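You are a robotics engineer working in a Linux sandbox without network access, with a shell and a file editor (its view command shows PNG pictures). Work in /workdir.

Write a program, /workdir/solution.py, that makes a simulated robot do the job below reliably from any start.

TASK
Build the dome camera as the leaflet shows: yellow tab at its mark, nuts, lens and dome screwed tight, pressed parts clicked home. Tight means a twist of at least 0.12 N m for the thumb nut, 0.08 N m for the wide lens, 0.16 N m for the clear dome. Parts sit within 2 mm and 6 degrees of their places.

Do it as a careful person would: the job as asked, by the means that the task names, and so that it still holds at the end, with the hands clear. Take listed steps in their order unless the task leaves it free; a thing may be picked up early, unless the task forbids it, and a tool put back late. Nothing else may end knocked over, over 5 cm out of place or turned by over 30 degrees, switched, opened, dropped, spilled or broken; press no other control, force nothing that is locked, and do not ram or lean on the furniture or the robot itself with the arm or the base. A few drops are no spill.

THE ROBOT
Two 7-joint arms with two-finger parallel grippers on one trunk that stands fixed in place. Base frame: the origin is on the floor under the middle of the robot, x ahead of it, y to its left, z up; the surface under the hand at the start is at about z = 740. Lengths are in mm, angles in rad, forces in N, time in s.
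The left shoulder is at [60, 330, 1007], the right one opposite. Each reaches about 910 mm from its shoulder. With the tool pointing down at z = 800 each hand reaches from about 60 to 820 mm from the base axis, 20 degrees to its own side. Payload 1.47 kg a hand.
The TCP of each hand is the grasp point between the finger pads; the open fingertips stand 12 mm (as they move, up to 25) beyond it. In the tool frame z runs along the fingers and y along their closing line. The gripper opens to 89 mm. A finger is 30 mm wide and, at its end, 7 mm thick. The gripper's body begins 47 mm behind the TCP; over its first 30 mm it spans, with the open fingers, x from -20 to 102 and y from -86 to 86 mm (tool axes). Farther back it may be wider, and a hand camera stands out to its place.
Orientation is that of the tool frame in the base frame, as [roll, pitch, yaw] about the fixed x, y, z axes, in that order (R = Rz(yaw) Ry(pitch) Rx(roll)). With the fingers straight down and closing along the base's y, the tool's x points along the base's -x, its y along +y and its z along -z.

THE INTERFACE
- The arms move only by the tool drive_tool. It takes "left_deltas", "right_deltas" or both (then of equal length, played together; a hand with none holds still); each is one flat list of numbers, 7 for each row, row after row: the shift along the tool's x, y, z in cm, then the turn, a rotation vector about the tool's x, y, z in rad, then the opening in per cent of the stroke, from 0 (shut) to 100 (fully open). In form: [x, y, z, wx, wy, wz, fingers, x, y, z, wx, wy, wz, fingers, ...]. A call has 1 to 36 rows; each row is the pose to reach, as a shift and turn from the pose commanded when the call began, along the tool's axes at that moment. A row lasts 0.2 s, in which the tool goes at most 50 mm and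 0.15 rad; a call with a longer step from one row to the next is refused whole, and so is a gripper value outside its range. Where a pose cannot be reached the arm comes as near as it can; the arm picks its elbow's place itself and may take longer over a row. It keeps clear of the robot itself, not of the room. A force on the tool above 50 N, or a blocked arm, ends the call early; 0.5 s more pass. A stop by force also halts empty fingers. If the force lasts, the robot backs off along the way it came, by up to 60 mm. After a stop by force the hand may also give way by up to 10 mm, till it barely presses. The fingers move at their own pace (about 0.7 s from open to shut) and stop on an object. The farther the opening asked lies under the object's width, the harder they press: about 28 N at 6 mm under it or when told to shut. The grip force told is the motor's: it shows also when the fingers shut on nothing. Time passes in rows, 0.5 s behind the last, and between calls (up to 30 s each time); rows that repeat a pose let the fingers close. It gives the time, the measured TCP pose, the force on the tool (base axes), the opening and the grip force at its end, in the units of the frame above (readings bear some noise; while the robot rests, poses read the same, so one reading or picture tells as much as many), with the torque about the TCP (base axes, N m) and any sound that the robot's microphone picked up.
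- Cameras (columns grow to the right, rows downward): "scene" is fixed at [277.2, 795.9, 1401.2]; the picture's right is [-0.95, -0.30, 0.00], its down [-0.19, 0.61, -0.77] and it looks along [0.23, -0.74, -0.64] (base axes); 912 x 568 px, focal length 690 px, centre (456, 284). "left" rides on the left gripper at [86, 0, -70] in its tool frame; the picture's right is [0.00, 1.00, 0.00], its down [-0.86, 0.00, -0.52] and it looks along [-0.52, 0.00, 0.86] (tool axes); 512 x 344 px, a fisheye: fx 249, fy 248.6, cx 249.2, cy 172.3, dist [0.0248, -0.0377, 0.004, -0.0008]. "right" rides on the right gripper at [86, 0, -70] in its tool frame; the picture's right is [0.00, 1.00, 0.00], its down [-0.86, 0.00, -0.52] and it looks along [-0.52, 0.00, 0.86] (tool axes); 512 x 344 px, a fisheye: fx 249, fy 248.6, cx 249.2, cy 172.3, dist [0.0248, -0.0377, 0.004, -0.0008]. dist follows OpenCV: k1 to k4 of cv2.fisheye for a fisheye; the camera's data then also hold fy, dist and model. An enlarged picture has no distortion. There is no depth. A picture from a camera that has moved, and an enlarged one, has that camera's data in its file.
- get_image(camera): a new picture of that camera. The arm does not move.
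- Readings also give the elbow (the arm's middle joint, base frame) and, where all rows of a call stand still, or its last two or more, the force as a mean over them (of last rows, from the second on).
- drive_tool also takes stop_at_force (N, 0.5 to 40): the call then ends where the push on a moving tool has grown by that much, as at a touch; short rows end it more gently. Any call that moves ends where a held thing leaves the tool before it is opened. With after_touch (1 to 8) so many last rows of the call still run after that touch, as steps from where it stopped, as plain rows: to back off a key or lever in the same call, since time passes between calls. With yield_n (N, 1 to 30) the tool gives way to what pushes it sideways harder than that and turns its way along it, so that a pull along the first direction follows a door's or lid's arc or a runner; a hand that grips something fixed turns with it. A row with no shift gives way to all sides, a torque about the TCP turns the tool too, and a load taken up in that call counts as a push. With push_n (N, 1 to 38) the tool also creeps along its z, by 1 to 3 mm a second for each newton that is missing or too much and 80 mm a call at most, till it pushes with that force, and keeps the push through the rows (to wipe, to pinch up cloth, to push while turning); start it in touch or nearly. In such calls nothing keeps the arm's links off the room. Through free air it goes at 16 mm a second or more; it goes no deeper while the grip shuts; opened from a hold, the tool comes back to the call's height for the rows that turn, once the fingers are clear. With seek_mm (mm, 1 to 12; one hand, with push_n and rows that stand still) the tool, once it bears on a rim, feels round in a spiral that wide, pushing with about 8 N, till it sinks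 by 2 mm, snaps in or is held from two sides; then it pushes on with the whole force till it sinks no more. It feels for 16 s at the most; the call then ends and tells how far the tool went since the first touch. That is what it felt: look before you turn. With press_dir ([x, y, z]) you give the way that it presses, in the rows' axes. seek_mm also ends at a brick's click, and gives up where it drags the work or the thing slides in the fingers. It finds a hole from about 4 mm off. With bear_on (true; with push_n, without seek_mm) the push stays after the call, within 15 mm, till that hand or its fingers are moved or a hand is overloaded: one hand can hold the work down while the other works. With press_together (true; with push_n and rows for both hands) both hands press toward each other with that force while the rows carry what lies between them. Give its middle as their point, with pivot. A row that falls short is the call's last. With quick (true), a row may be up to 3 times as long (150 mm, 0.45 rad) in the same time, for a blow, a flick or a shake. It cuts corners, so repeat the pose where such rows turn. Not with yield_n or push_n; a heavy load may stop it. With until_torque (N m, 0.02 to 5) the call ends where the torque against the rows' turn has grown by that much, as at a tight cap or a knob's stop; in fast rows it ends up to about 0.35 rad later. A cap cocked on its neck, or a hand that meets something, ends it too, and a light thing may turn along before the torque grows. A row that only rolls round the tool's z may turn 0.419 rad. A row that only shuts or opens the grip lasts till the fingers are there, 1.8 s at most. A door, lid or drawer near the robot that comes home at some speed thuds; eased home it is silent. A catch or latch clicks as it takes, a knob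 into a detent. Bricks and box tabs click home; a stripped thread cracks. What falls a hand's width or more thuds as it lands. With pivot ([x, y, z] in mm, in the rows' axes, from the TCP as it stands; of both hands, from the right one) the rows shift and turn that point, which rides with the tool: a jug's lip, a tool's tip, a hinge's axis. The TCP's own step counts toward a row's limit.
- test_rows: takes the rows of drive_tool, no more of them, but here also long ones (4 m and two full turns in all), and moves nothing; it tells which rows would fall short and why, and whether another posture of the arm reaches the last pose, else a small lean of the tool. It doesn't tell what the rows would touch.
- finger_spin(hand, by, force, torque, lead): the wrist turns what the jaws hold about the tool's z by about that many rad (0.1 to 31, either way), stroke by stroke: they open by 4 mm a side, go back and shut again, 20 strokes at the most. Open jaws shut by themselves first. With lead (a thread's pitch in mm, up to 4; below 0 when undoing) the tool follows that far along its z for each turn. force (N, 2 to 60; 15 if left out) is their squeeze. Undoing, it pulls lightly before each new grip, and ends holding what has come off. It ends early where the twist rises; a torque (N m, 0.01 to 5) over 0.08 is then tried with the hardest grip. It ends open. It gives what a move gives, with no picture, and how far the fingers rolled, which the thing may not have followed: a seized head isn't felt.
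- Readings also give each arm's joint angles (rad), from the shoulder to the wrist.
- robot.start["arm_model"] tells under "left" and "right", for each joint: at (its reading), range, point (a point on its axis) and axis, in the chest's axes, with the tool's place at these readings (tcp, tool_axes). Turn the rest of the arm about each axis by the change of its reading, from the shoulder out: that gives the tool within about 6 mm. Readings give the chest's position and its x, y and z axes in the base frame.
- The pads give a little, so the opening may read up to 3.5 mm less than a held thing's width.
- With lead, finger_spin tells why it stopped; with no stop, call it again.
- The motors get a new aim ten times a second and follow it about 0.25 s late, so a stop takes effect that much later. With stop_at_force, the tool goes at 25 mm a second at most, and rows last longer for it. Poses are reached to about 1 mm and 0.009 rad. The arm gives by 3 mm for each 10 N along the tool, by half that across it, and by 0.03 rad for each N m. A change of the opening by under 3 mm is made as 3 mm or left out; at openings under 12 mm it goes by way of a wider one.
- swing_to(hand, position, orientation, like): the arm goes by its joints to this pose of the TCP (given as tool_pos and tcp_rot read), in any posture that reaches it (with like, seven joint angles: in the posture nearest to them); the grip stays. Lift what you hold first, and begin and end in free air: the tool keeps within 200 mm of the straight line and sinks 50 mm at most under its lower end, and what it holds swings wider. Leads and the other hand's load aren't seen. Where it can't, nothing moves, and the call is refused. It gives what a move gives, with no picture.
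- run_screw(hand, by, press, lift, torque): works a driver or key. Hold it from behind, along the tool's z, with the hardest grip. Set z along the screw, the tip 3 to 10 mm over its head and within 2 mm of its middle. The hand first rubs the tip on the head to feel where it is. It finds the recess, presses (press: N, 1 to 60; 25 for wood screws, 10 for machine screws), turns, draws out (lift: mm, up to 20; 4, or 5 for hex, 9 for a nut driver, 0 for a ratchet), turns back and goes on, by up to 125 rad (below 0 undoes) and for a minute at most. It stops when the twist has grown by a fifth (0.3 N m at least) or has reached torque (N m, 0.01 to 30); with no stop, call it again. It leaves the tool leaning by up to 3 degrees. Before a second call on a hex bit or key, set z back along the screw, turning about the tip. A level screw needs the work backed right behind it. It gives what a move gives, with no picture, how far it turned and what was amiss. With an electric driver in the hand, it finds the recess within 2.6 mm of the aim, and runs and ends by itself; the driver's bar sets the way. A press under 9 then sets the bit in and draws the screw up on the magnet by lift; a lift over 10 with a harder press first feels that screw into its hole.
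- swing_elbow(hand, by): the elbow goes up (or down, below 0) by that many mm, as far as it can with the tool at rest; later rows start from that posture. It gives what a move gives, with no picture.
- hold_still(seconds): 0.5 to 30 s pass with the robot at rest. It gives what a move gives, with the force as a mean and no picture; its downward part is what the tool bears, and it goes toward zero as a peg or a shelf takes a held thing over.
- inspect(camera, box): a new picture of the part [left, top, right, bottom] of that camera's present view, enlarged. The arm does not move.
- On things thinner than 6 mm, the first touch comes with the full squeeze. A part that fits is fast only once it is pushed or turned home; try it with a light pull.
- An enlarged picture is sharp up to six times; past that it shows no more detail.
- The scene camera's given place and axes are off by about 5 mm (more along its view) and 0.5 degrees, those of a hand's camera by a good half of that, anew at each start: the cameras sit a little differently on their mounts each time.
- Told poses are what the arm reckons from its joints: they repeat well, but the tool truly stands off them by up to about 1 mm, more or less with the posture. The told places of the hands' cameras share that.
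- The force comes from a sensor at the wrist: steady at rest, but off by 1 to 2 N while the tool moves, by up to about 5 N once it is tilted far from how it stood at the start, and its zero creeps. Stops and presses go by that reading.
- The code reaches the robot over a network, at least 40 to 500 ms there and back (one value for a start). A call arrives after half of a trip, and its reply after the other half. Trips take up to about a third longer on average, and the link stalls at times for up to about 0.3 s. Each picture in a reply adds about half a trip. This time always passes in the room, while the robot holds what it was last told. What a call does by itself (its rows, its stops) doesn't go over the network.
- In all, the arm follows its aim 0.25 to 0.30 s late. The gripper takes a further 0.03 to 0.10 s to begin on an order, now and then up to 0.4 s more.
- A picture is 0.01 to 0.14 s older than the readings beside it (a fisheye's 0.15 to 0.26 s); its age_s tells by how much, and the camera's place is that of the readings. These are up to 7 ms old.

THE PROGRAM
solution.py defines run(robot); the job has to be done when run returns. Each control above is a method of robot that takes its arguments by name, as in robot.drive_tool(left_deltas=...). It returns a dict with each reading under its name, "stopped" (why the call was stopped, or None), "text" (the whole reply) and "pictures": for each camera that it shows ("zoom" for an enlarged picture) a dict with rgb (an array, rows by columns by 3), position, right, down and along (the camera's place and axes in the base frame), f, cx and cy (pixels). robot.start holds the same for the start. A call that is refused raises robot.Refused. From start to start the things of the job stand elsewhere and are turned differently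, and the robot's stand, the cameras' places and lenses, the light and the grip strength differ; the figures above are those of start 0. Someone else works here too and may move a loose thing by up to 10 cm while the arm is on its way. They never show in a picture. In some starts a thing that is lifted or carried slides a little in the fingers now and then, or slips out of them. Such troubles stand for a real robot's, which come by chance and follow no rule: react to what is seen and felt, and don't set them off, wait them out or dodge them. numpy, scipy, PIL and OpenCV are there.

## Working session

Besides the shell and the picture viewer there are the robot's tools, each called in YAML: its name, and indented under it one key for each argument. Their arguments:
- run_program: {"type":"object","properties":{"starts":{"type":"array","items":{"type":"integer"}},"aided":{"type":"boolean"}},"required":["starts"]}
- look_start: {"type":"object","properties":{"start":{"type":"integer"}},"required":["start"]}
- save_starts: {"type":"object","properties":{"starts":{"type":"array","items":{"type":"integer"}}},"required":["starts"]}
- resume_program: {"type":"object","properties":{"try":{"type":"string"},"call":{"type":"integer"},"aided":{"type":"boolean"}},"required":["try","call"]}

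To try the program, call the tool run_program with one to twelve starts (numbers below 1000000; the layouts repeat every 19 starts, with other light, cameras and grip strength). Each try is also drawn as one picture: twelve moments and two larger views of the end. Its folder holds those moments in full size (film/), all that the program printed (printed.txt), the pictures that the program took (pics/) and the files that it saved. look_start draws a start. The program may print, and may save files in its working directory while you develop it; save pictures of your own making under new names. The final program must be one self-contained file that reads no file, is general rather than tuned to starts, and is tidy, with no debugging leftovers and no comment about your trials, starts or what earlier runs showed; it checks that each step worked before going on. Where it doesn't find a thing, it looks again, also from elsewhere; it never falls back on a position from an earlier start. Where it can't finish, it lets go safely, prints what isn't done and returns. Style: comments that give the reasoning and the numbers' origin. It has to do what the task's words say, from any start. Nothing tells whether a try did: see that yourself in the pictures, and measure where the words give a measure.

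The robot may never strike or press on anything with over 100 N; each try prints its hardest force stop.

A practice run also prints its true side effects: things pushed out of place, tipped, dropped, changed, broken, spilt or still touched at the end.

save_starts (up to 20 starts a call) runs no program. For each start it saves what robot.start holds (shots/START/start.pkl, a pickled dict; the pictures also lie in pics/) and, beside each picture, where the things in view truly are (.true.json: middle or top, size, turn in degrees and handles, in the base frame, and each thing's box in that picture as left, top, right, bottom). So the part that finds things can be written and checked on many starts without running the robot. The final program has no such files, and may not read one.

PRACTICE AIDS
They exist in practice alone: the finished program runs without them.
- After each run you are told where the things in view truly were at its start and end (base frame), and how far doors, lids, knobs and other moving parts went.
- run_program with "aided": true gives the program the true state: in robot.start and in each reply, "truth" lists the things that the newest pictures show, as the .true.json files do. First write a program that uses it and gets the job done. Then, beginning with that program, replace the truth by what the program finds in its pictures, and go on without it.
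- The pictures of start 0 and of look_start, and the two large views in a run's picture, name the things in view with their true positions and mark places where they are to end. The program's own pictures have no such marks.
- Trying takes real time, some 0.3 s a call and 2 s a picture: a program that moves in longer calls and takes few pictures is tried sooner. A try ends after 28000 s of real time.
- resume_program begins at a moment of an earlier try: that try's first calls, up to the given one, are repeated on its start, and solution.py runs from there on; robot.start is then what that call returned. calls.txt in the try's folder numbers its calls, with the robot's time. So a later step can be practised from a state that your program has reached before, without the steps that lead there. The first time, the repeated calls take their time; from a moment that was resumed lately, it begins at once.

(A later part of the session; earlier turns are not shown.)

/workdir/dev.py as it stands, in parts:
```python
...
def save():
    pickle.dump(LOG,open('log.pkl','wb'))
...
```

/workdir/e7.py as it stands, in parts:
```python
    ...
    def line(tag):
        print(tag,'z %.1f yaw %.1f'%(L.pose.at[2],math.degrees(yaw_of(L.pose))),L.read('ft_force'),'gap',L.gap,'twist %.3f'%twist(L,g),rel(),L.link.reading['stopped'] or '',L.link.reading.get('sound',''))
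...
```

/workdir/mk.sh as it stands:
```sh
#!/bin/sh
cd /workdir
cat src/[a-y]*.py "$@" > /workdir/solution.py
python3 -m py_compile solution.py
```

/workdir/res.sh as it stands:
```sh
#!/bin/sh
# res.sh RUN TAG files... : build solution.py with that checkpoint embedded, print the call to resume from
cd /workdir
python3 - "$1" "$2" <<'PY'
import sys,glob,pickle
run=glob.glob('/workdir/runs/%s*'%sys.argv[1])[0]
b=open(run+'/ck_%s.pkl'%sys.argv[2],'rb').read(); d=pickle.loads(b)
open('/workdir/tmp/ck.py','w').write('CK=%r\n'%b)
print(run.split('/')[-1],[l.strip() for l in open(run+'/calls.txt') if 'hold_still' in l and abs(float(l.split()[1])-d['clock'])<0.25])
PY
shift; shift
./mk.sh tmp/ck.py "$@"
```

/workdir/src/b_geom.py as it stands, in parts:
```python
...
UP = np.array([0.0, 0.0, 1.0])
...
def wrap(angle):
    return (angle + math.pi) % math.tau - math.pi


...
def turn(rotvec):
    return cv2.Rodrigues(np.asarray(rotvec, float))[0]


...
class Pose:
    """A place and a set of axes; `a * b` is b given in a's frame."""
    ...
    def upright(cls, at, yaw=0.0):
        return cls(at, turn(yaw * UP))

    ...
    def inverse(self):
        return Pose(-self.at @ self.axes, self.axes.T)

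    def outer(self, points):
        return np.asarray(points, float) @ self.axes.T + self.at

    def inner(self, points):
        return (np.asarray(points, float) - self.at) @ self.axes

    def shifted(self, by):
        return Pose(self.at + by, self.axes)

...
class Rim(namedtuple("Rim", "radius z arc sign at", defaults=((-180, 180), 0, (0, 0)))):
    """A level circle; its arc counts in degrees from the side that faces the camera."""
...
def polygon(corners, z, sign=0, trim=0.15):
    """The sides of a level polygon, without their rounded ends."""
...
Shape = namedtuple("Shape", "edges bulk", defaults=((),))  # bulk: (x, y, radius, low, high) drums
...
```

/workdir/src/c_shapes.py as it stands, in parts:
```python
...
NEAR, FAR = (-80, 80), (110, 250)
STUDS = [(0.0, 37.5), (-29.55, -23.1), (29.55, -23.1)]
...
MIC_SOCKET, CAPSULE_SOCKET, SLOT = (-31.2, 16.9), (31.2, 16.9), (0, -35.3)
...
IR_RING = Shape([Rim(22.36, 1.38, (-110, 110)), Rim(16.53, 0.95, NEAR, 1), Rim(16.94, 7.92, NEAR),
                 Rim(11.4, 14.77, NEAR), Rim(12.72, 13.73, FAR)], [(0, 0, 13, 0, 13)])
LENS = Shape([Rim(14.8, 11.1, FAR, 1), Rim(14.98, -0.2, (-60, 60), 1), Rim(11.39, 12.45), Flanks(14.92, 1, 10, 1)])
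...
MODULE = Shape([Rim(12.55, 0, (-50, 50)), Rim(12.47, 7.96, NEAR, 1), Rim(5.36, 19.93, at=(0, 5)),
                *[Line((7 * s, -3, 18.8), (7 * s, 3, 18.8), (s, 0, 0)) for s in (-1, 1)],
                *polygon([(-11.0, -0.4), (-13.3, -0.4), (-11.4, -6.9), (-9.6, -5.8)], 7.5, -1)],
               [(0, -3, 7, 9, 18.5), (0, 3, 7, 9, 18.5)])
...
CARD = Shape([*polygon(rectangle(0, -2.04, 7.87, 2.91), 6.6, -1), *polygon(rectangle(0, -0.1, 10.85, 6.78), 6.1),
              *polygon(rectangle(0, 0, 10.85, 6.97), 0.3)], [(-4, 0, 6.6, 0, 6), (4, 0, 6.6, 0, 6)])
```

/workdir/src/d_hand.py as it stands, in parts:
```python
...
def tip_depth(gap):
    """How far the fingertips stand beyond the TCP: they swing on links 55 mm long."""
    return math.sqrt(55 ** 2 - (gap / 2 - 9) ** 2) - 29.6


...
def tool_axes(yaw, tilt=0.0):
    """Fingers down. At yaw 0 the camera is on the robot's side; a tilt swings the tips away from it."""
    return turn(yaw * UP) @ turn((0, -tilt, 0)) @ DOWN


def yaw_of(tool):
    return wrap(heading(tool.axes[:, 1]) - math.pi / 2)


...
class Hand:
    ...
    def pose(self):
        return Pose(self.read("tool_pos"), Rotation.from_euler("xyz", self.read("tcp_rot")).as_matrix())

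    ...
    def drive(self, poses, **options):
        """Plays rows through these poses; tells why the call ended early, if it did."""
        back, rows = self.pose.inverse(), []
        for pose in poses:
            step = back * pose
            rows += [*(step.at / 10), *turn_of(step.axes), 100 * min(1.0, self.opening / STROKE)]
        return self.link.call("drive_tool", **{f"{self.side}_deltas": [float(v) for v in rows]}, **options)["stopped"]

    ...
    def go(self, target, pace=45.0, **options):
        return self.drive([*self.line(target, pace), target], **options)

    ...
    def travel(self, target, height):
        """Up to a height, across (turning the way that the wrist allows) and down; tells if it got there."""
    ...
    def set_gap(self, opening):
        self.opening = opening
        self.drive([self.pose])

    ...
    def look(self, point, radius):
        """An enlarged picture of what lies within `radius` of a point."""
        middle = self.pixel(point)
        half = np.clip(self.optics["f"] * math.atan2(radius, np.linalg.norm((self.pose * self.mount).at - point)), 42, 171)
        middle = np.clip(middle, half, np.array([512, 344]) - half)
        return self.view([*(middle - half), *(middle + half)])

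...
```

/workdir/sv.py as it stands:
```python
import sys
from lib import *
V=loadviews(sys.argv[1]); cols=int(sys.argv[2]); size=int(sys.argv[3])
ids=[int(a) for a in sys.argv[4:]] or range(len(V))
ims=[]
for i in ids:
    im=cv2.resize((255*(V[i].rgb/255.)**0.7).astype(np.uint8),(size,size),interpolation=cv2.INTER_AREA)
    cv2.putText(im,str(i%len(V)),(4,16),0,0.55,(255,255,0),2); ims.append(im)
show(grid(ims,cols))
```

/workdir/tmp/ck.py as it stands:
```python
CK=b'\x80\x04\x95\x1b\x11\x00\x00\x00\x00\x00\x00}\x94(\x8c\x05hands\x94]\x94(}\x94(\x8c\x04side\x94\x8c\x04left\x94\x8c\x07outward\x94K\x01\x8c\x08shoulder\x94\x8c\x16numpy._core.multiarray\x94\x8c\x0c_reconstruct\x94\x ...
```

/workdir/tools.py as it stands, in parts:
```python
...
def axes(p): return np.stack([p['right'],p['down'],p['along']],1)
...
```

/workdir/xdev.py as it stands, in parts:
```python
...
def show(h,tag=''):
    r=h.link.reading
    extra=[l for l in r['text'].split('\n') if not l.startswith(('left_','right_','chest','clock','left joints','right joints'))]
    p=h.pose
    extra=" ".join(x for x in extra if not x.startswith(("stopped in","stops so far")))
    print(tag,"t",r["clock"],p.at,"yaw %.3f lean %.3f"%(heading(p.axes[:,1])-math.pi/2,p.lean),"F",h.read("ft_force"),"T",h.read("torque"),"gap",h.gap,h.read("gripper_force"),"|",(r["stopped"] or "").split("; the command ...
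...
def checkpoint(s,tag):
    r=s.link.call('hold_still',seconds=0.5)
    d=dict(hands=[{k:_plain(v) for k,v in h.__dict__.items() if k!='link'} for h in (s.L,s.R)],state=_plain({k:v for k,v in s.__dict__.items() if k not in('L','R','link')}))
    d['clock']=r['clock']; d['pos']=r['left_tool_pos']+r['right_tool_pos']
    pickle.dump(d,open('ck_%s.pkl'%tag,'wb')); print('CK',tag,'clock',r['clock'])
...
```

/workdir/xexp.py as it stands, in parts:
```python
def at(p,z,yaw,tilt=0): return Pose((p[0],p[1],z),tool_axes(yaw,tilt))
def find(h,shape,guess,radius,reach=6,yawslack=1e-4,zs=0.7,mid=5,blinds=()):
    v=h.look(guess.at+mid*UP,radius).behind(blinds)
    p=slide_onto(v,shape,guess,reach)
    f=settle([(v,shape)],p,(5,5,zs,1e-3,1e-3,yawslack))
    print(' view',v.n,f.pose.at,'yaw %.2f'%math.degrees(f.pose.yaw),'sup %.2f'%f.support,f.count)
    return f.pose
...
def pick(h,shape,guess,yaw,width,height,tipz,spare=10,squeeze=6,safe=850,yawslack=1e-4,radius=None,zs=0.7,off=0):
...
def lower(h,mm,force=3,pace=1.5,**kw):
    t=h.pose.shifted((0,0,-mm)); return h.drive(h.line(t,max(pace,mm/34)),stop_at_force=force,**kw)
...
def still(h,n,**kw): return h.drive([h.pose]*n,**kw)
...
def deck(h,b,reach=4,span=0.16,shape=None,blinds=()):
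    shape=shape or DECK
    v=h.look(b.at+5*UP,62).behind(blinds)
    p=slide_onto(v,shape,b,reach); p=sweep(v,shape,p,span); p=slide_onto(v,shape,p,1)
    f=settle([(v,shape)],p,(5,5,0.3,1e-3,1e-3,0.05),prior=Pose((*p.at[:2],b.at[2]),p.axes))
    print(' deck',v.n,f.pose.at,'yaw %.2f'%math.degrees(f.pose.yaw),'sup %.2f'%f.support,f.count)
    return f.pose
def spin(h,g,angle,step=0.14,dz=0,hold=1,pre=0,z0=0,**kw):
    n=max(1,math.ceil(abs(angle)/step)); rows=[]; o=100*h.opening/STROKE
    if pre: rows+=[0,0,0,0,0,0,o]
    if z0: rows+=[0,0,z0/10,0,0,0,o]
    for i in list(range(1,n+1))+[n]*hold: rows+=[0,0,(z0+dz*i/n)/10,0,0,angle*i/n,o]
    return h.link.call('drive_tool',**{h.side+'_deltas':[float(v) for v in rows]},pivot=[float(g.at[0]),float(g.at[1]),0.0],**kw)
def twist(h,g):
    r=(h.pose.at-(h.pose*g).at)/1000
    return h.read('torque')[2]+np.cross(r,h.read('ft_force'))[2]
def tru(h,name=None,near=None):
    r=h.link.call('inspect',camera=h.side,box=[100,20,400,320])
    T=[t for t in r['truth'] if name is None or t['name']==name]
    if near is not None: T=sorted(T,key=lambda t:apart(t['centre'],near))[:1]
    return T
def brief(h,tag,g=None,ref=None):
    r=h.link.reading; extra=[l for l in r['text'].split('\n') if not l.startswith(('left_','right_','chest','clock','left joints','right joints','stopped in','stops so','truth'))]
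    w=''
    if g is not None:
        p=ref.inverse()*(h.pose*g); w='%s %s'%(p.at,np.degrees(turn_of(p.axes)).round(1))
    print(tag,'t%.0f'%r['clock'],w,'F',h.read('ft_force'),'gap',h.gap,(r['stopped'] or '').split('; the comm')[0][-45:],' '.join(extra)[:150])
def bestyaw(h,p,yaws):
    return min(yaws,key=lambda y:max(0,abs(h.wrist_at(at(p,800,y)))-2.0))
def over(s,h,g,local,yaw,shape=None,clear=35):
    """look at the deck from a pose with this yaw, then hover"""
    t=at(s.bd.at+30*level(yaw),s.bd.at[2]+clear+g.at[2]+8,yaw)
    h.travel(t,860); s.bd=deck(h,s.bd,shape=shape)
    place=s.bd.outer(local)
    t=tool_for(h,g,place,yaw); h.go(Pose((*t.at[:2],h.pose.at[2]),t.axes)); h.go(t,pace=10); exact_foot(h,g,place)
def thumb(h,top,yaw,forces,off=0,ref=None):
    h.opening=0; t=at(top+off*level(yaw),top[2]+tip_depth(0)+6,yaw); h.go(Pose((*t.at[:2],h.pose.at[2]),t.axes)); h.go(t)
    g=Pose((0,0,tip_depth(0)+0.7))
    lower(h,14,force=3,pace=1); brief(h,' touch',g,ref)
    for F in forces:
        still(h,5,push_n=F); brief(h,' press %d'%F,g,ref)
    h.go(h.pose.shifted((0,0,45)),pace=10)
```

```bash
cd /workdir && head -22 runs/024*/printed.txt | cut -c1-250; python3 sv.py 024 5 300
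```

```text
resumed [ 0.  -0.1  0.   0.   0.   0. ]
 view 0 [526.33 371.43 748.09] yaw -29.00 sup 0.80 123
gripped t 206.5 [526.5 371.4 780.1] yaw 0.801 lean 0.007 F [ 0.1  0.2 -0.4] T [-0.03  0.01  0.01] gap 14.1 18.7 |  
 in hand view 1 [ 0.03  0.35 32.01] [-0.34  0.12 32.47] [ 0.02 -0.    0.  ] sup 0.96 90
 deck 2 [524.6   39.55 755.75] yaw 128.27 sup 0.81 262
  aim miss [ 0.15  0.2  -0.48]
drying capsule t218 [31.15 17.    5.18] [  1.   -0.3 -46.2] F [0.  0.6 0.2] gap 14.1 e on the tool changed by as much as was asked 
 push 6 t219 [32.   16.96  0.28] [  1.   -0.3 -46.2] F [-1.8  1.5  3.6] gap 14.1  
 push 12 t220 [32.58 16.84 -1.42] [  1.1  -0.3 -46.1] F [-5.5  4.2 10.4] gap 14.1  
 view 4 [493.4   53.6  757.74] yaw 128.27 sup 0.80 123
 touch t229 [31.84 16.54 14.79] [-43.9 174.4  -0.3] F [0.1 0.5 0.7] gap 0.0 e on the tool changed by as much as was asked 
 press 10 t231 [32.19 16.41 13.79] [-43.9 174.4  -0.1] F [-3.5  2.2  9.1] gap 0.0  
 press 20 t232 [32.2  16.5  12.19] [  43.9 -174.6    0. ] F [-8.7  5.3 19.1] gap 0.0  
 press 30 t234 [31.58 16.35 11.79] [  44.  -174.2   -0. ] F [-11.3   7.9  29. ] gap 0.0  
 press 38 t236 [30.99 16.12 11.49] [  44.1 -174.1    0. ] F [-14.7   9.8  37.7] gap 0.0  
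 view 5 [492.85  53.16 758.42] yaw 128.27 sup 0.80 89
 view 6 [512.45 435.83 748.16] yaw 136.00 sup 1.00 130
gripped t 247.3 [512.7 436.  780.7] yaw 0.804 lean 0.004 F [0.3 0.2 0. ] T [-0.02  0.05  0.01] gap 12.0 23.3 |  
 in hand view 7 [ 0.36 -0.05 32.54] [ 0.44  0.03 32.52] [-0.  0. -0.] sup 1.00 129
 deck 8 [526.01  38.77 755.99] yaw 128.66 sup 0.64 264
  aim miss [-0.11 -0.24 -0.29]
microphone t258 [-31.9   17.18   2.09] [-0.2  0.3 61.2] F [ 0.3 -0.1  2.1] gap 12.0  
```

View /workdir/tmp/m.png

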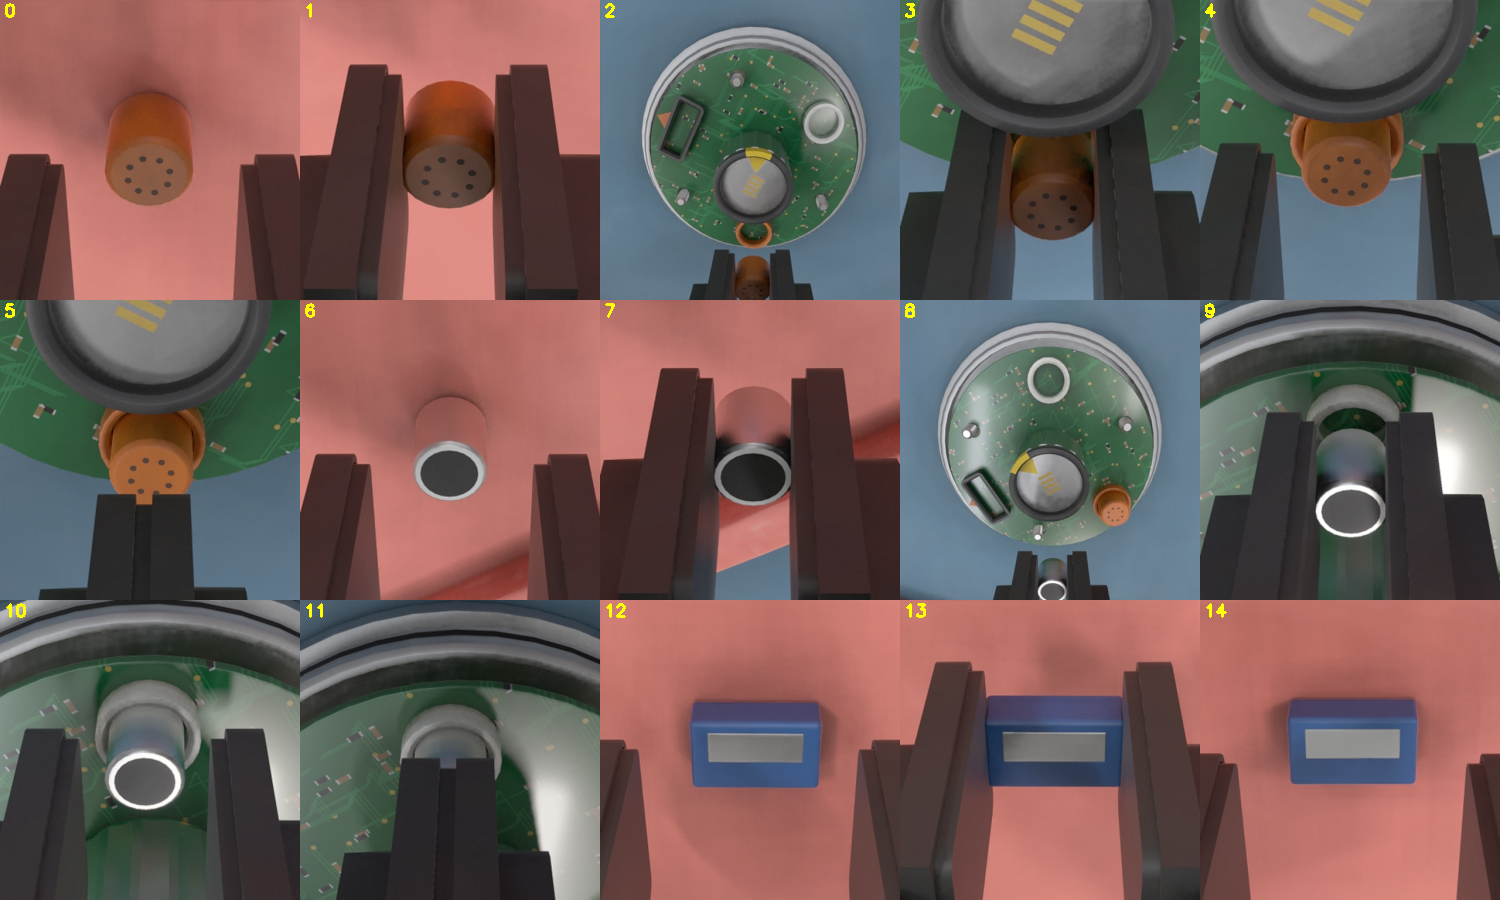

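```bash
cd /workdir && ls runs | head -40; ls runs/001*/pics runs/002*/pics runs/003*/pics | head -80; ls tmp pics
```

```text
002_start0
003_start0
004_start0
005_start0
006_start0
007_start0
007_start1
007_start2
007_start3
007_start4
007_start5
007_start6
007_start7
007_start8
007_start9
008_start0
009_start0
010_start0
011_start0
012_start0
013_start0
014_start0
014_start19
014_start38
014_start57
015_start0
015_start38
015_start57
016_start0
017_start0
018_start0
019_start0
020_start0
021_start0
022_start0
023_start0
024_start0
runs/002_start0/pics:
000_left.json
000_left.png
000_right.json
000_right.png
000_scene.json
000_scene.png
001_zoom.json
001_zoom.png
002_zoom.json
002_zoom.png

runs/003_start0/pics:
000_left.json
000_left.png
000_right.json
000_right.png
000_scene.json
000_scene.png
002_right.json
002_right.png
003_zoom.json
003_zoom.png
004_zoom.json
004_zoom.png
005_zoom.json
005_zoom.png
006_zoom.json
006_zoom.png
007_zoom.json
007_zoom.png
008_zoom.json
008_zoom.png
009_zoom.json
009_zoom.png
010_zoom.json
010_zoom.png
011_zoom.json
011_zoom.png
012_zoom.json
012_zoom.png
013_zoom.json
013_zoom.png
014_zoom.json
014_zoom.png
015_zoom.json
015_zoom.png
016_zoom.json
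016_zoom.png
017_zoom.json
017_zoom.png
018_zoom.json
018_zoom.png
019_zoom.json
019_zoom.png
021_zoom.json
021_zoom.png
022_zoom.json
022_zoom.png
023_zoom.json
023_zoom.png
024_zoom.json
024_zoom.png
025_zoom.json
025_zoom.png
026_zoom.json
026_zoom.png
027_zoom.json
027_zoom.png
028_zoom.json
028_zoom.png
pics:

tmp:
cal0_left.npy
cal0_right.npy
ck.py
fing.pkl
fing2.pkl
m.png
m2.png
m3.png
m4.png
m5.png
ov0.png
ov1.png
ov2.png
ov3.png
ov4.pngls: cannot access 'runs/001*/pics': No such file or directory
```

```bash
cd /workdir && python3 -c "
from PIL import Image
ims=[Image.open('runs/003_start0/pics/%03d_zoom.png'%i).convert('RGB') for i in range(4,20)]
print([i.size for i in ims])
W=Image.new('RGB',(1600,1400))
for k,im in enumerate(ims):
    im.thumbnail((400,350)); W.paste(im,((k%4)*400,(k//4)*350))
W.save('tmp/m.png')"
```

```text
[(512, 512), (512, 512), (512, 512), (512, 512), (512, 512), (512, 512), (512, 512), (512, 512), (512, 512), (512, 512), (512, 512), (512, 512), (512, 512), (512, 512), (512, 512), (512, 512)]
```

View /workdir/tmp/m.png

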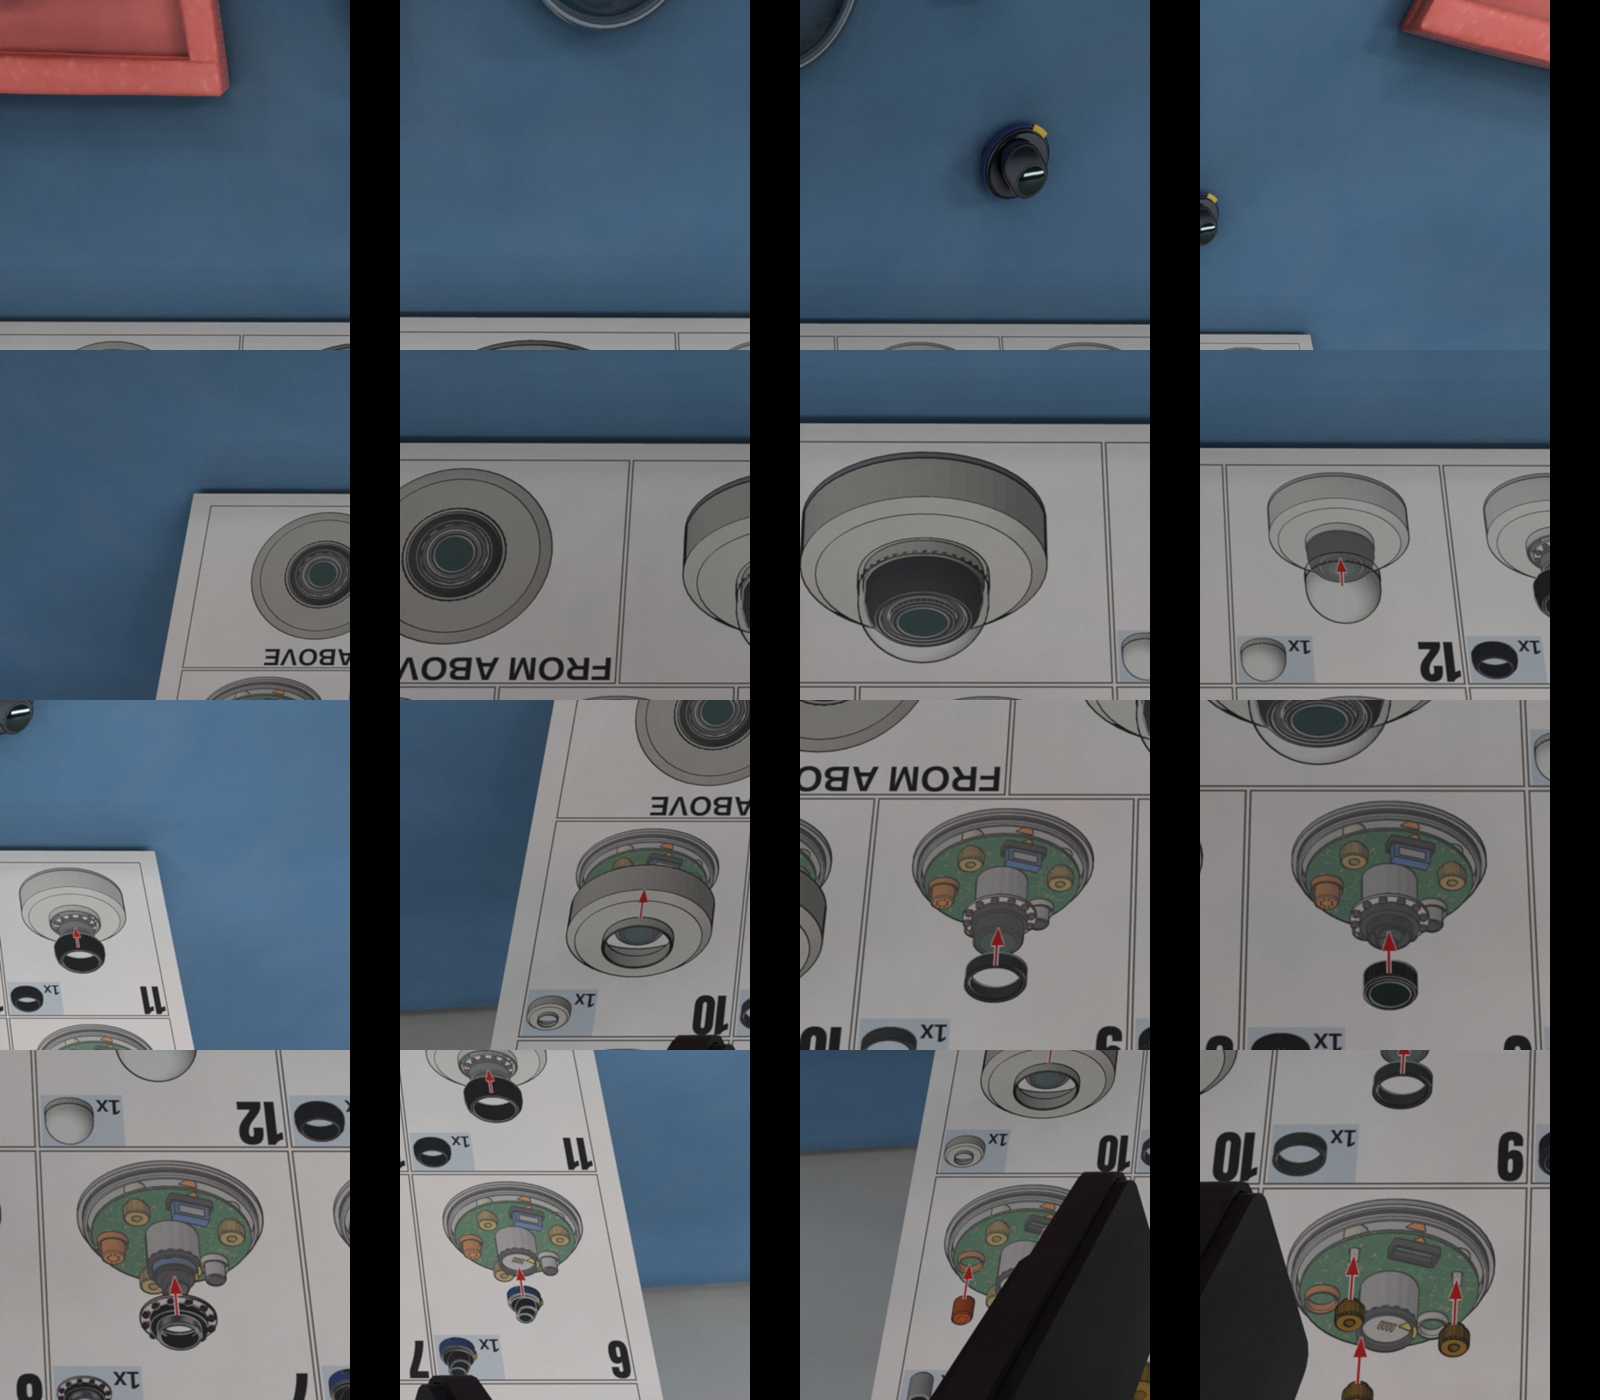

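```bash
cd /workdir && cat > e9.py <<'EOF'
def main(robot,s):
    L,R=s.L,s.R
    print([k for k in s.link.reading])
    s.bd=Pose.upright((524,43,755),math.radians(131))
    c=s.card; a=math.radians(55); rot=math.radians(78)
    yaw=c.yaw-math.pi/2     # camera on the side of the card's lower edge (+y)
    def corner(at_,axes,gap): return Pose(at_-axes@np.array([-15.5,0,tip_depth(gap)+0.5]),axes)
    A=tool_axes(yaw,-a)
    print('tool z',A[:,2],'x',A[:,0],'card y',c.axes[:,1])
    t=corner(c.outer((0,6.95-9.5,1.0)),A,22)
    L.opening=34
    ok=L.travel(at(t.at,830,yaw),830); print(ok)
    L.go(t.shifted((0,0,25))); show(L,'tilted'); c2=find(L,CARD,c,25,yawslack=0.05,zs=0.3)
    t=corner(c2.outer((0,6.95-9.5,1.0)),A,22)
    L.go(t.shifted((0,0,8))); L.drive(L.line(t,2)+[t],stop_at_force=5); show(L,'down'); print(t.at)
    L.set_gap(14); show(L,'grip'); g=L.pose.inverse()*c2
    L.go(L.pose.shifted((0,0,20)),pace=10); L.look((L.pose*g).at,25)
    edge=Pose((0,6.95,0))
    want=c2*edge*Pose((0,0,0),turn((-rot,0,0)))*edge.inverse()
    t=want*g.inverse()
    L.go(t.shifted((0,0,15))); L.look((L.pose*g).at,25); show(L,'turned'); print(t.at)
    lower(L,18,force=3,pace=1); brief(L,'stand',g,want)
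    L.set_gap(32); L.go(L.pose.shifted((0,0,30)),pace=10)
    up=c2*edge*Pose((0,0,0),turn((-math.pi/2,0,0)))*edge.inverse()
    mid=up.outer((0,0,3.3))
    L.go(at(mid,748+14+15+25,yaw)); L.look(mid,25)
    print(tru(L,'radio card'))
    L.go(at(mid,748+7.5+25.3,yaw),pace=5); L.set_gap(14); show(L,'grip')
    g=L.pose.inverse()*Pose.upright((*mid[:2],748),c2.yaw+math.pi)   # slot frame: label faces -y
    L.go(L.pose.shifted((0,0,25)),pace=10); L.look((L.pose*g).at+7*UP,25)
    yaw=s.bd.yaw+wrap(yaw-c2.yaw-math.pi)
    over(s,L,g,(*SLOT,9),yaw); L.look(s.bd.outer((*SLOT,7)),30)
    lower(L,8,force=3,pace=1); brief(L,'card',g,s.bd)
    for F in (6,12): still(L,4,push_n=F); brief(L,' push %d'%F,g,s.bd)
    L.drive([L.pose.shifted((0,0,4))]*2)
    L.set_gap(27); L.go(L.pose.shifted((0,0,20)),pace=10); L.look(s.bd.outer((*SLOT,7)),30)
    checkpoint(s,'card')
    m=s.T['night module'][0]
    yaw=bestyaw(L,m.at,[m.yaw+math.pi/2,m.yaw-math.pi/2]); print('module yaw',yaw)
    g=pick(L,MODULE,m,yaw,14,20,11,yawslack=0.1,radius=25)
    yaw=s.bd.yaw+wrap(yaw_of(L.pose)-(L.pose*g).yaw)
    over(s,L,g,(0,0,32),yaw,clear=45); L.look(s.bd.outer((0,0,30)),30)
    lower(L,9,force=3,pace=1); brief(L,'module',g,s.bd)
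    for F in (6,12): still(L,4,push_n=F); brief(L,' push %d'%F,g,s.bd)
    L.drive([L.pose.shifted((0,0,4))]*2)
    L.set_gap(24); L.go(L.pose.shifted((0,0,20)),pace=10); L.look(s.bd.outer((0,0,30)),30)
    thumb(L,s.bd.outer((0,0,48)),yaw,(10,20,30,38),ref=s.bd)
    L.look(s.bd.outer((0,0,30)),60)
    L.travel(at((450,330),930,yaw),930)
    checkpoint(s,'module')
EOF
./res.sh 024 card_flat xdev.py xexp.py e9.py
```

```text
024_start0 ['177 303.9 s hold_still']
```

resume_program:
  try: "024_start0"
  call: 177
  aided: true

```text
start 0: the program ran to its end; ended at 404 s after 70 calls; force stops 0; side effects: none; picture: runs/025_start0/film.png
truly, at the start (base frame, mm): camera base middle [524.0, 42.0, 752.0], turned 129.0 degrees; spacer sleeve middle [506.0, 176.0, 745.0], turned 43.0 degrees; spacer sleeve middle [659.0, 41.0, 745.0], turned -25.0 degrees; spacer sleeve middle [386.0, 10.0, 745.0], turned 13.0 degrees; round board middle [598.0, 287.0, 763.0], turned -118.0 degrees; drying capsule middle [526.0, 372.0, 755.0], turned -29.0 degrees; light seal middle [414.0, -163.0, 753.0], turned 93.0 degrees; dome liner middle [622.0, -170.0, 760.0], turned 62.0 degrees; thumb nut middle [561.0, 207.0, 754.0], turned -130.0 degrees; thumb nut middle [485.0, 292.0, 754.0], turned -104.0 degrees; thumb nut middle [512.0, 319.0, 754.0], turned 47.0 degrees; microphone middle [512.0, 436.0, 755.0], turned 136.0 degrees; radio card middle [477.0, 399.0, 751.0], turned 153.0 degrees; night module middle [720.0, 67.0, 750.0], turned -51.0 degrees; infrared ring middle [511.0, -159.0, 755.0], turned 153.0 degrees; wide lens middle [408.0, -251.0, 754.0], turned -1.0 degrees
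truly, at the end (base frame, mm): camera base middle [526.0, 43.0, 752.0], turned 131.0 degrees; spacer sleeve middle [497.0, 18.0, 749.0], turned -164.0 degrees; spacer sleeve middle [563.0, 36.0, 749.0], turned 143.0 degrees; spacer sleeve middle [524.0, 81.0, 749.0], turned 117.0 degrees; round board middle [526.0, 43.0, 770.0], turned 131.0 degrees; drying capsule middle [492.0, 56.0, 764.0], turned 79.0 degrees; light seal middle [414.0, -163.0, 753.0], turned 93.0 degrees; dome liner middle [622.0, -170.0, 760.0], turned 62.0 degrees; thumb nut middle [561.0, 207.0, 754.0], turned -130.0 degrees; thumb nut middle [485.0, 292.0, 754.0], turned -104.0 degrees; thumb nut middle [512.0, 319.0, 754.0], turned 47.0 degrees; microphone middle [534.0, 8.0, 765.0], turned -171.0 degrees; radio card middle [553.0, 67.0, 764.0], turned -49.0 degrees; night module middle [526.0, 43.0, 791.0], turned 132.0 degrees; infrared ring middle [511.0, -159.0, 755.0], turned 153.0 degrees; wide lens middle [408.0, -251.0, 754.0], turned -1.0 degrees
7 -0.04  0.82] card y [ 1.   -0.07  0.  ]
True
tilted t 313.6 [585.9 291.2 801.5] yaw -3.210 lean 0.962 F [ 0.2  0.4 -0.3] T [-0.03 -0.01 -0.03] gap 35.1 0.1 |  
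 view 0 [602.05 290.01 748.23] yaw -94.10 sup 0.76 140
down t 316.5 [587.1 291.1 776.7] yaw -3.214 lean 0.956 F [ 0.3  0.2 -0.1] T [-0.02  0.02 -0.01] gap 35.1 0.0 |  
[587.24 291.07 776.76]
grip t 318.2 [587.1 291.1 776.8] yaw -3.214 lean 0.956 F [ 0.4  0.2 -0.3] T [-0.03  0.   -0.01] gap 22.0 27.4 |  
turned t 322.4 [632.8 288.4 790.3] yaw -3.213 lean 0.403 F [ 0.7  0.6 -0.3] T [-0.09  0.1   0.03] gap 22.0 26.7 |  
[632.3  287.86 775.63]
stand t326 [-0.41 -2.45  1.38] [ 0.2 -0.   0.1] F [0.3 0.3 0.5] gap 22.0 e on the tool changed by as much as was asked 
[{'name': 'radio card', 'centre': [614.0, 290.0, 755.0], 'size': [22.0, 7.0, 14.0], 'yaw': -94.0, 'tilt': 0, 'foot_top_z': [748.0, 762.0]}]
grip t 333.9 [612.3 289.5 781.6] yaw -3.215 lean 0.002 F [0.7 0.3 0. ] T [-0.04  0.11  0.  ] gap 22.0 27.3 |  
 deck 5 [524.26  42.35 755.73] yaw 131.01 sup 0.61 268
  aim miss [-0.07  0.31 -0.47]
card t348 [ -0.44 -34.95   2.27] [-0.3  0.4  0.1] F [0.6 0.3 1.6] gap 22.0  
 push 6 t349 [ -1.26 -35.36   1.67] [-0.3  0.5  0.2] F [0.2 1.5 5.6] gap 22.0  
 push 12 t350 [ -0.9  -35.41  -0.13] [-0.2  0.4  0.2] F [-3.7  3.2 13.3] gap 22.0  heard: snap
CK card clock 355.8
module yaw -2.4609142453120048
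 view 8 [720.37  67.64 740.37] yaw -51.80 sup 0.54 218
gripped t 363.3 [720.3  67.4 777.8] yaw -2.467 lean 0.006 F [0.  0.5 2.3] T [-0.04  0.08  0.  ] gap 14.1 28.4 |  
 in hand view 9 [ 0.02 -0.28 37.43] [ 0.05 -0.09 37.27] [ 0.01 -0.    0.  ] sup 0.59 114
 deck 10 [524.96  42.87 756.18] yaw 129.68 sup 0.53 264
  aim miss [-0.08  0.09 -0.26]
module t378 [-0.26 -0.02 26.66] [0.4 0.2 1.6] F [0.2 0.3 0.5] gap 14.1 e on the tool changed by as much as was asked 
 push 6 t380 [-1.01 -0.3  26.26] [0.4 0.2 1.6] F [-2.5  1.9  7.5] gap 14.1  
 push 12 t381 [-1.25 -0.39 26.16] [0.4 0.3 1.5] F [-4.2  2.4 11.8] gap 14.1  
 touch t390 [-0.09  0.15 46.86] [125.5 129.    0. ] F [0.1 0.4 0.5] gap 0.0 e on the tool changed by as much as was asked 
 press 10 t391 [-0.52  0.07 46.46] [-125.5 -128.8    0.5] F [-1.6  1.8  9.4] gap 0.0  
 press 20 t393 [-1.29 -0.29 46.26] [-125.6 -128.9    0.4] F [-6.6  5.4 20. ] gap 0.0  
 press 30 t395 [-2.32 -0.69 45.66] [-125.5 -128.8    0.6] F [-8.4  6.5 28.9] gap 0.0  
 press 38 t396 [-2.46 -0.7  45.16] [-125.5 -128.8    0.6] F [-12.5   9.2  37.8] gap 0.0  heard: snap
CK module clock 404.1
real 250
```

```bash
cd /workdir && head -16 runs/025*/printed.txt | cut -c1-350; python3 sv.py 025 5 300
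```

```text
resumed [ 0.1 -0.1  0.  -0.2  0.2  0. ]
['stopped', 'text', 'clock', 'left_tool_pos', 'left_tcp_rot', 'left_ft_force', 'left_mean force', 'left_torque', 'left_finger_gap', 'left_gripper_force', 'left_joint angles', 'left_elbow', 'right_tool_pos', 'right_tcp_rot', 'right_ft_force', 'right_mean force', 'right_torque', 'right_finger_gap', 'right_gripper_force', 'right_joint angles', 'right_
tool z [ 0.82 -0.06 -0.57] x [ 0.57 -0.04  0.82] card y [ 1.   -0.07  0.  ]
True
tilted t 313.6 [585.9 291.2 801.5] yaw -3.210 lean 0.962 F [ 0.2  0.4 -0.3] T [-0.03 -0.01 -0.03] gap 35.1 0.1 |  
 view 0 [602.05 290.01 748.23] yaw -94.10 sup 0.76 140
down t 316.5 [587.1 291.1 776.7] yaw -3.214 lean 0.956 F [ 0.3  0.2 -0.1] T [-0.02  0.02 -0.01] gap 35.1 0.0 |  
[587.24 291.07 776.76]
grip t 318.2 [587.1 291.1 776.8] yaw -3.214 lean 0.956 F [ 0.4  0.2 -0.3] T [-0.03  0.   -0.01] gap 22.0 27.4 |  
turned t 322.4 [632.8 288.4 790.3] yaw -3.213 lean 0.403 F [ 0.7  0.6 -0.3] T [-0.09  0.1   0.03] gap 22.0 26.7 |  
[632.3  287.86 775.63]
stand t326 [-0.41 -2.45  1.38] [ 0.2 -0.   0.1] F [0.3 0.3 0.5] gap 22.0 e on the tool changed by as much as was asked 
[{'name': 'radio card', 'centre': [614.0, 290.0, 755.0], 'size': [22.0, 7.0, 14.0], 'yaw': -94.0, 'tilt': 0, 'foot_top_z': [748.0, 762.0]}]
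grip t 333.9 [612.3 289.5 781.6] yaw -3.215 lean 0.002 F [0.7 0.3 0. ] T [-0.04  0.11  0.  ] gap 22.0 27.3 |  
 deck 5 [524.26  42.35 755.73] yaw 131.01 sup 0.61 268
  aim miss [-0.07  0.31 -0.47]
```

View /workdir/tmp/m.png

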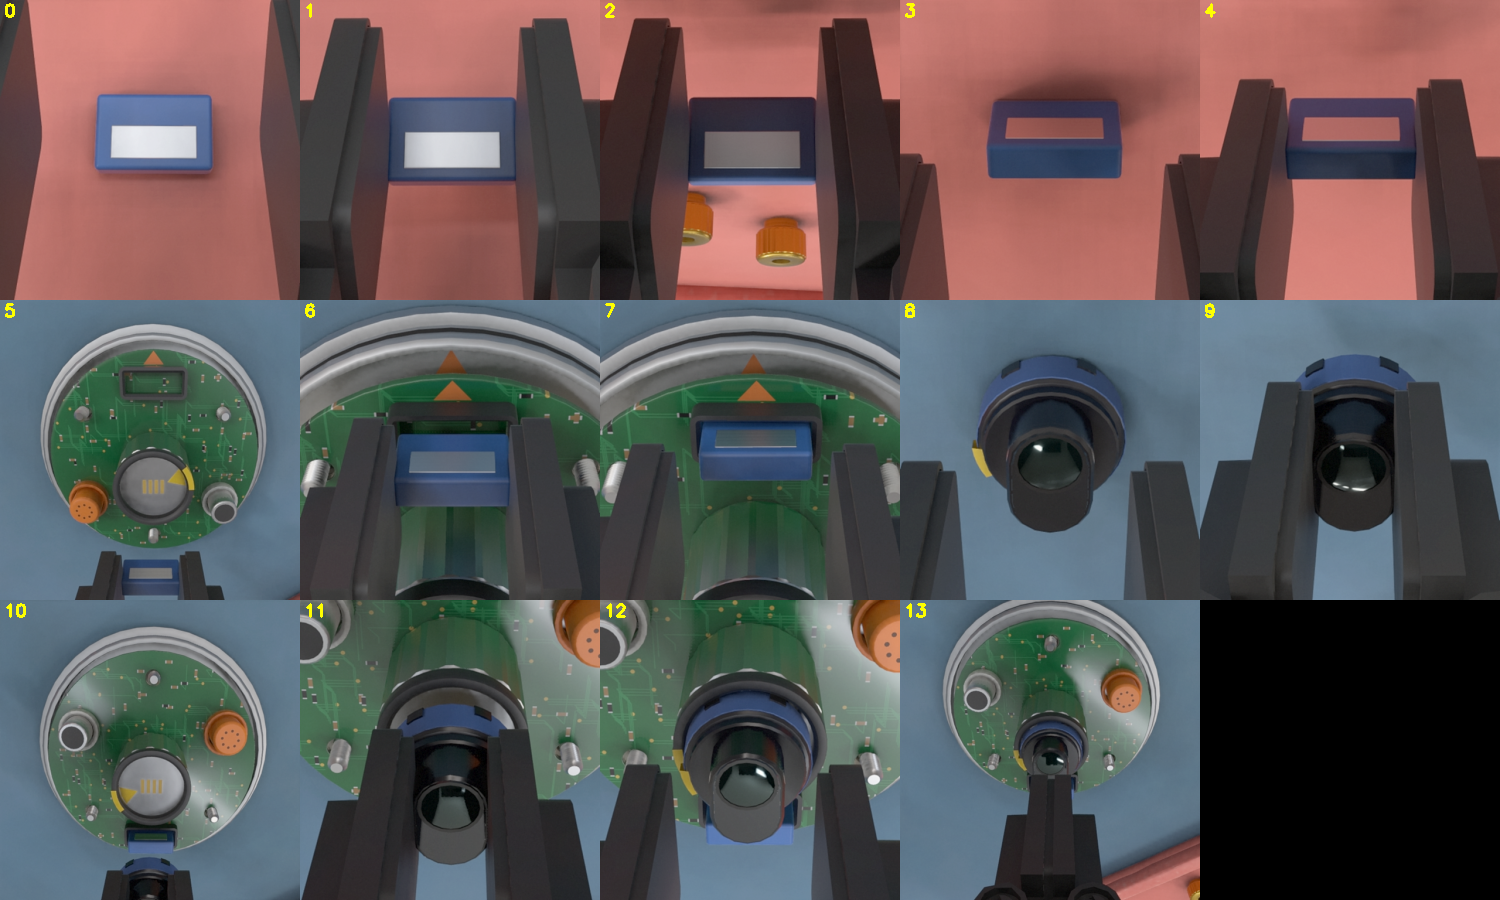

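```bash
cd /workdir
cat > e10.py <<'EOF'
DECK2=Shape([Rim(47.37,1.72),Rim(8.35,6.97,FAR,-1,MIC_SOCKET),Rim(9.17,6.95,FAR,0,CAPSULE_SOCKET),*polygon([(0,-46.7),(-4,-42),(4,-42)],1.7,-1),
   Rim(55.46,3.3-15,NEAR,-1),Rim(4.53,15.2,sign=1,at=MIC_SOCKET),Rim(6.82,14.4,at=CAPSULE_SOCKET)],[(0,0,16.5,1.6,45),*[(*p,8,1.6,19) for p in STUDS]])
def main(robot,s):
    L,R=s.L,s.R
    s.bd=Pose.upright((526,43,755),math.radians(131))
    yaw=0.5
    g=pick(R,IR_RING,s.T['infrared ring'][0],yaw,26,15,9.5,radius=32)
    over(s,R,g,(0,0,50),yaw,shape=DECK2,clear=55); R.look(s.bd.outer((0,0,40)),35)
    lower(R,25,force=3,pace=1); brief(R,'ir',g,s.bd); R.look(s.bd.outer((0,0,35)),35)
    for F in (6,12,20,30,38): still(R,4,push_n=F); brief(R,' push %d'%F,g,s.bd)
    R.drive([R.pose.shifted((0,0,12))]*2); brief(R,' up',g,s.bd)
    R.set_gap(40); R.go(R.pose.shifted((0,0,20)),pace=10); s.bd=deck(R,s.bd,shape=DECK2)
    ir=find(R,IR_RING,s.bd*Pose((0,0,30)),35,zs=3); print(s.bd.inner(ir.at),tru(R,'infrared ring'))
    checkpoint(s,'ir')
    g=pick(R,LENS,s.T['wide lens'][0],yaw,30,12.5,4.5,radius=28); s.g=g
    over(s,R,g,(0,0,50),yaw,shape=DECK2,clear=55); R.look(s.bd.outer((0,0,45)),35)
    lower(R,15,force=3,pace=1); brief(R,'lens',g,s.bd); R.look(s.bd.outer((0,0,45)),35)
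    checkpoint(s,'lens_on')
    for i in range(6):
        r=spin(R,g,0.5,push_n=6); brief(R,' turn',g,s.bd); print('    twist %.3f'%twist(R,g))
        if abs(twist(R,g))>0.1: break
    print(tru(R,'wide lens'),tru(R,'camera base'))
    checkpoint(s,'lens1')
EOF
./res.sh 025 module xdev.py xexp.py e10.py
```

```text
025_start0 ['247 404.1 s hold_still']
```

resume_program:
  try: "025_start0"
  call: 247
  aided: true

```text
start 0: the program ran to its end; ended at 498 s after 61 calls; force stops 0; side effects: dome lens is still touched; picture: runs/026_start0/film.png
truly, at the start (base frame, mm): camera base middle [524.0, 42.0, 752.0], turned 129.0 degrees; spacer sleeve middle [506.0, 176.0, 745.0], turned 43.0 degrees; spacer sleeve middle [659.0, 41.0, 745.0], turned -25.0 degrees; spacer sleeve middle [386.0, 10.0, 745.0], turned 13.0 degrees; round board middle [598.0, 287.0, 763.0], turned -118.0 degrees; drying capsule middle [526.0, 372.0, 755.0], turned -29.0 degrees; light seal middle [414.0, -163.0, 753.0], turned 93.0 degrees; dome liner middle [622.0, -170.0, 760.0], turned 62.0 degrees; thumb nut middle [561.0, 207.0, 754.0], turned -130.0 degrees; thumb nut middle [485.0, 292.0, 754.0], turned -104.0 degrees; thumb nut middle [512.0, 319.0, 754.0], turned 47.0 degrees; microphone middle [512.0, 436.0, 755.0], turned 136.0 degrees; radio card middle [477.0, 399.0, 751.0], turned 153.0 degrees; night module middle [720.0, 67.0, 750.0], turned -51.0 degrees; infrared ring middle [511.0, -159.0, 755.0], turned 153.0 degrees; wide lens middle [408.0, -251.0, 754.0], turned -1.0 degrees
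truly, at the end (base frame, mm): camera base middle [527.0, 44.0, 752.0], turned 131.0 degrees; spacer sleeve middle [525.0, 82.0, 749.0], turned 117.0 degrees; round board middle [528.0, 43.0, 770.0], turned 131.0 degrees; drying capsule middle [495.0, 56.0, 764.0], turned 81.0 degrees; light seal middle [414.0, -163.0, 753.0], turned 93.0 degrees; dome liner middle [622.0, -170.0, 760.0], turned 62.0 degrees; thumb nut middle [561.0, 207.0, 754.0], turned -130.0 degrees; thumb nut middle [485.0, 292.0, 754.0], turned -104.0 degrees; thumb nut middle [512.0, 319.0, 754.0], turned 47.0 degrees; microphone middle [536.0, 8.0, 765.0], turned -171.0 degrees; radio card middle [556.0, 67.0, 764.0], turned -49.0 degrees; night module middle [528.0, 43.0, 791.0], turned 132.0 degrees; infrared ring middle [528.0, 43.0, 793.0], turned 153.0 degrees; wide lens middle [528.0, 43.0, 802.0], turned -24.0 degrees; camera shell middle [587.0, -309.0, 768.0], turned 89.0 degrees; clear dome middle [652.0, -29.0, 763.0], turned -81.0 degrees
04 784.9 ] yaw 131.84 sup 0.73 245
[ 0.24 -0.67 28.03] [{'name': 'infrared ring', 'centre': [528.0, 44.0, 793.0], 'size': [45.0, 45.0, 15.0], 'yaw': 154.0, 'tilt': 0, 'foot_top_z': [785.0, 800.0]}]
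CK ir clock 459.5
 view 7 [ 407.83 -250.65  747.76] yaw -1.00 sup 0.88 170
gripped t 476.7 [ 408.4 -251.   777.3] yaw 0.501 lean 0.005 F [ 0.4  0.2 -0.4] T [-0.01  0.04  0.  ] gap 30.0 21.7 |  
 in hand view 8 [ 0.47  0.63 29.53] [ 0.13  0.04 29.75] [ 0. -0.  0.] sup 0.99 150
 deck 9 [527.64  43.22 757.49] yaw 131.30 sup 0.54 382
  aim miss [-0.1   0.03  0.33]
lens t490 [-0.02 -0.13 41.27] [  -0.1   -0.2 -132.4] F [ 0.3  0.  -0.5] gap 30.0 e on the tool changed by as much as was asked 
CK lens_on clock 491.3
 turn t493 [-0.03 -0.27 37.07] [   0.3    0.2 -155.8] F [-2.3 -0.6  6.5] gap 30.0  right hand out of reach, approached as far as the arm can: row 4 (row 4: joint 7 at its end (1 is at the shoulder); short by 0.0 mm and 0.087 rad)
    twist -0.010
 turn t494 [-0.05 -0.31 36.97] [  -0.    -0.  -156.1] F [-0.3 -0.1  6.9] gap 30.0  right hand out of reach, approached as far as the arm can: row 1 (row 1: joint 7 at its end (1 is at the shoulder); short by 0.0 mm and 0.122 rad)
    twist 0.010
 turn t494 [ 0.04 -0.21 36.87] [  -0.1   -0.2 -156.1] F [-0.4  0.3  6.3] gap 30.0  right hand out of reach, approached as far as the arm can: row 1 (row 1: joint 7 at its end (1 is at the shoulder); short by 0.0 mm and 0.122 rad)
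    twist 0.000
 turn t495 [ 0.04 -0.21 36.87] [  -0.1   -0.2 -156.1] F [-0.2  0.2  6.5] gap 30.0  right hand out of reach, approached as far as the arm can: row 1 (row 1: joint 7 at its end (1 is at the shoulder); short by 0.0 mm and 0.122 rad)
    twist -0.010
 turn t496 [-0.1  -0.22 36.87] [  -0.1   -0.2 -156.1] F [-0.2  0.3  6.4] gap 30.0  right hand out of reach, approached as far as the arm can: row 1 (row 1: joint 7 at its end (1 is at the shoulder); short by 0.0 mm and 0.122 rad)
    twist 0.000
 turn t497 [-0.1  -0.22 36.87] [  -0.1   -0.2 -156.1] F [0.  0.2 6.3] gap 30.0  right hand out of reach, approached as far as the arm can: row 1 (row 1: joint 7 at its end (1 is at the shoulder); short by 0.0 mm and 0.122 rad)
    twist -0.010
[{'name': 'wide lens', 'centre': [528.0, 43.0, 802.0], 'size': [30.0, 30.0, 13.0], 'yaw': -24.0, 'tilt': 0, 'foot_top_z': [795.0, 808.0]}] [{'name': 'camera base', 'centre': [527.0, 44.0, 752.0], 'size': [112.0, 112.0, 25.0], 'yaw': 131.0, 'tilt': 0, 'foot_top_z': [740.0, 765.0]}]
CK lens1 clock 498.2
real 229
```

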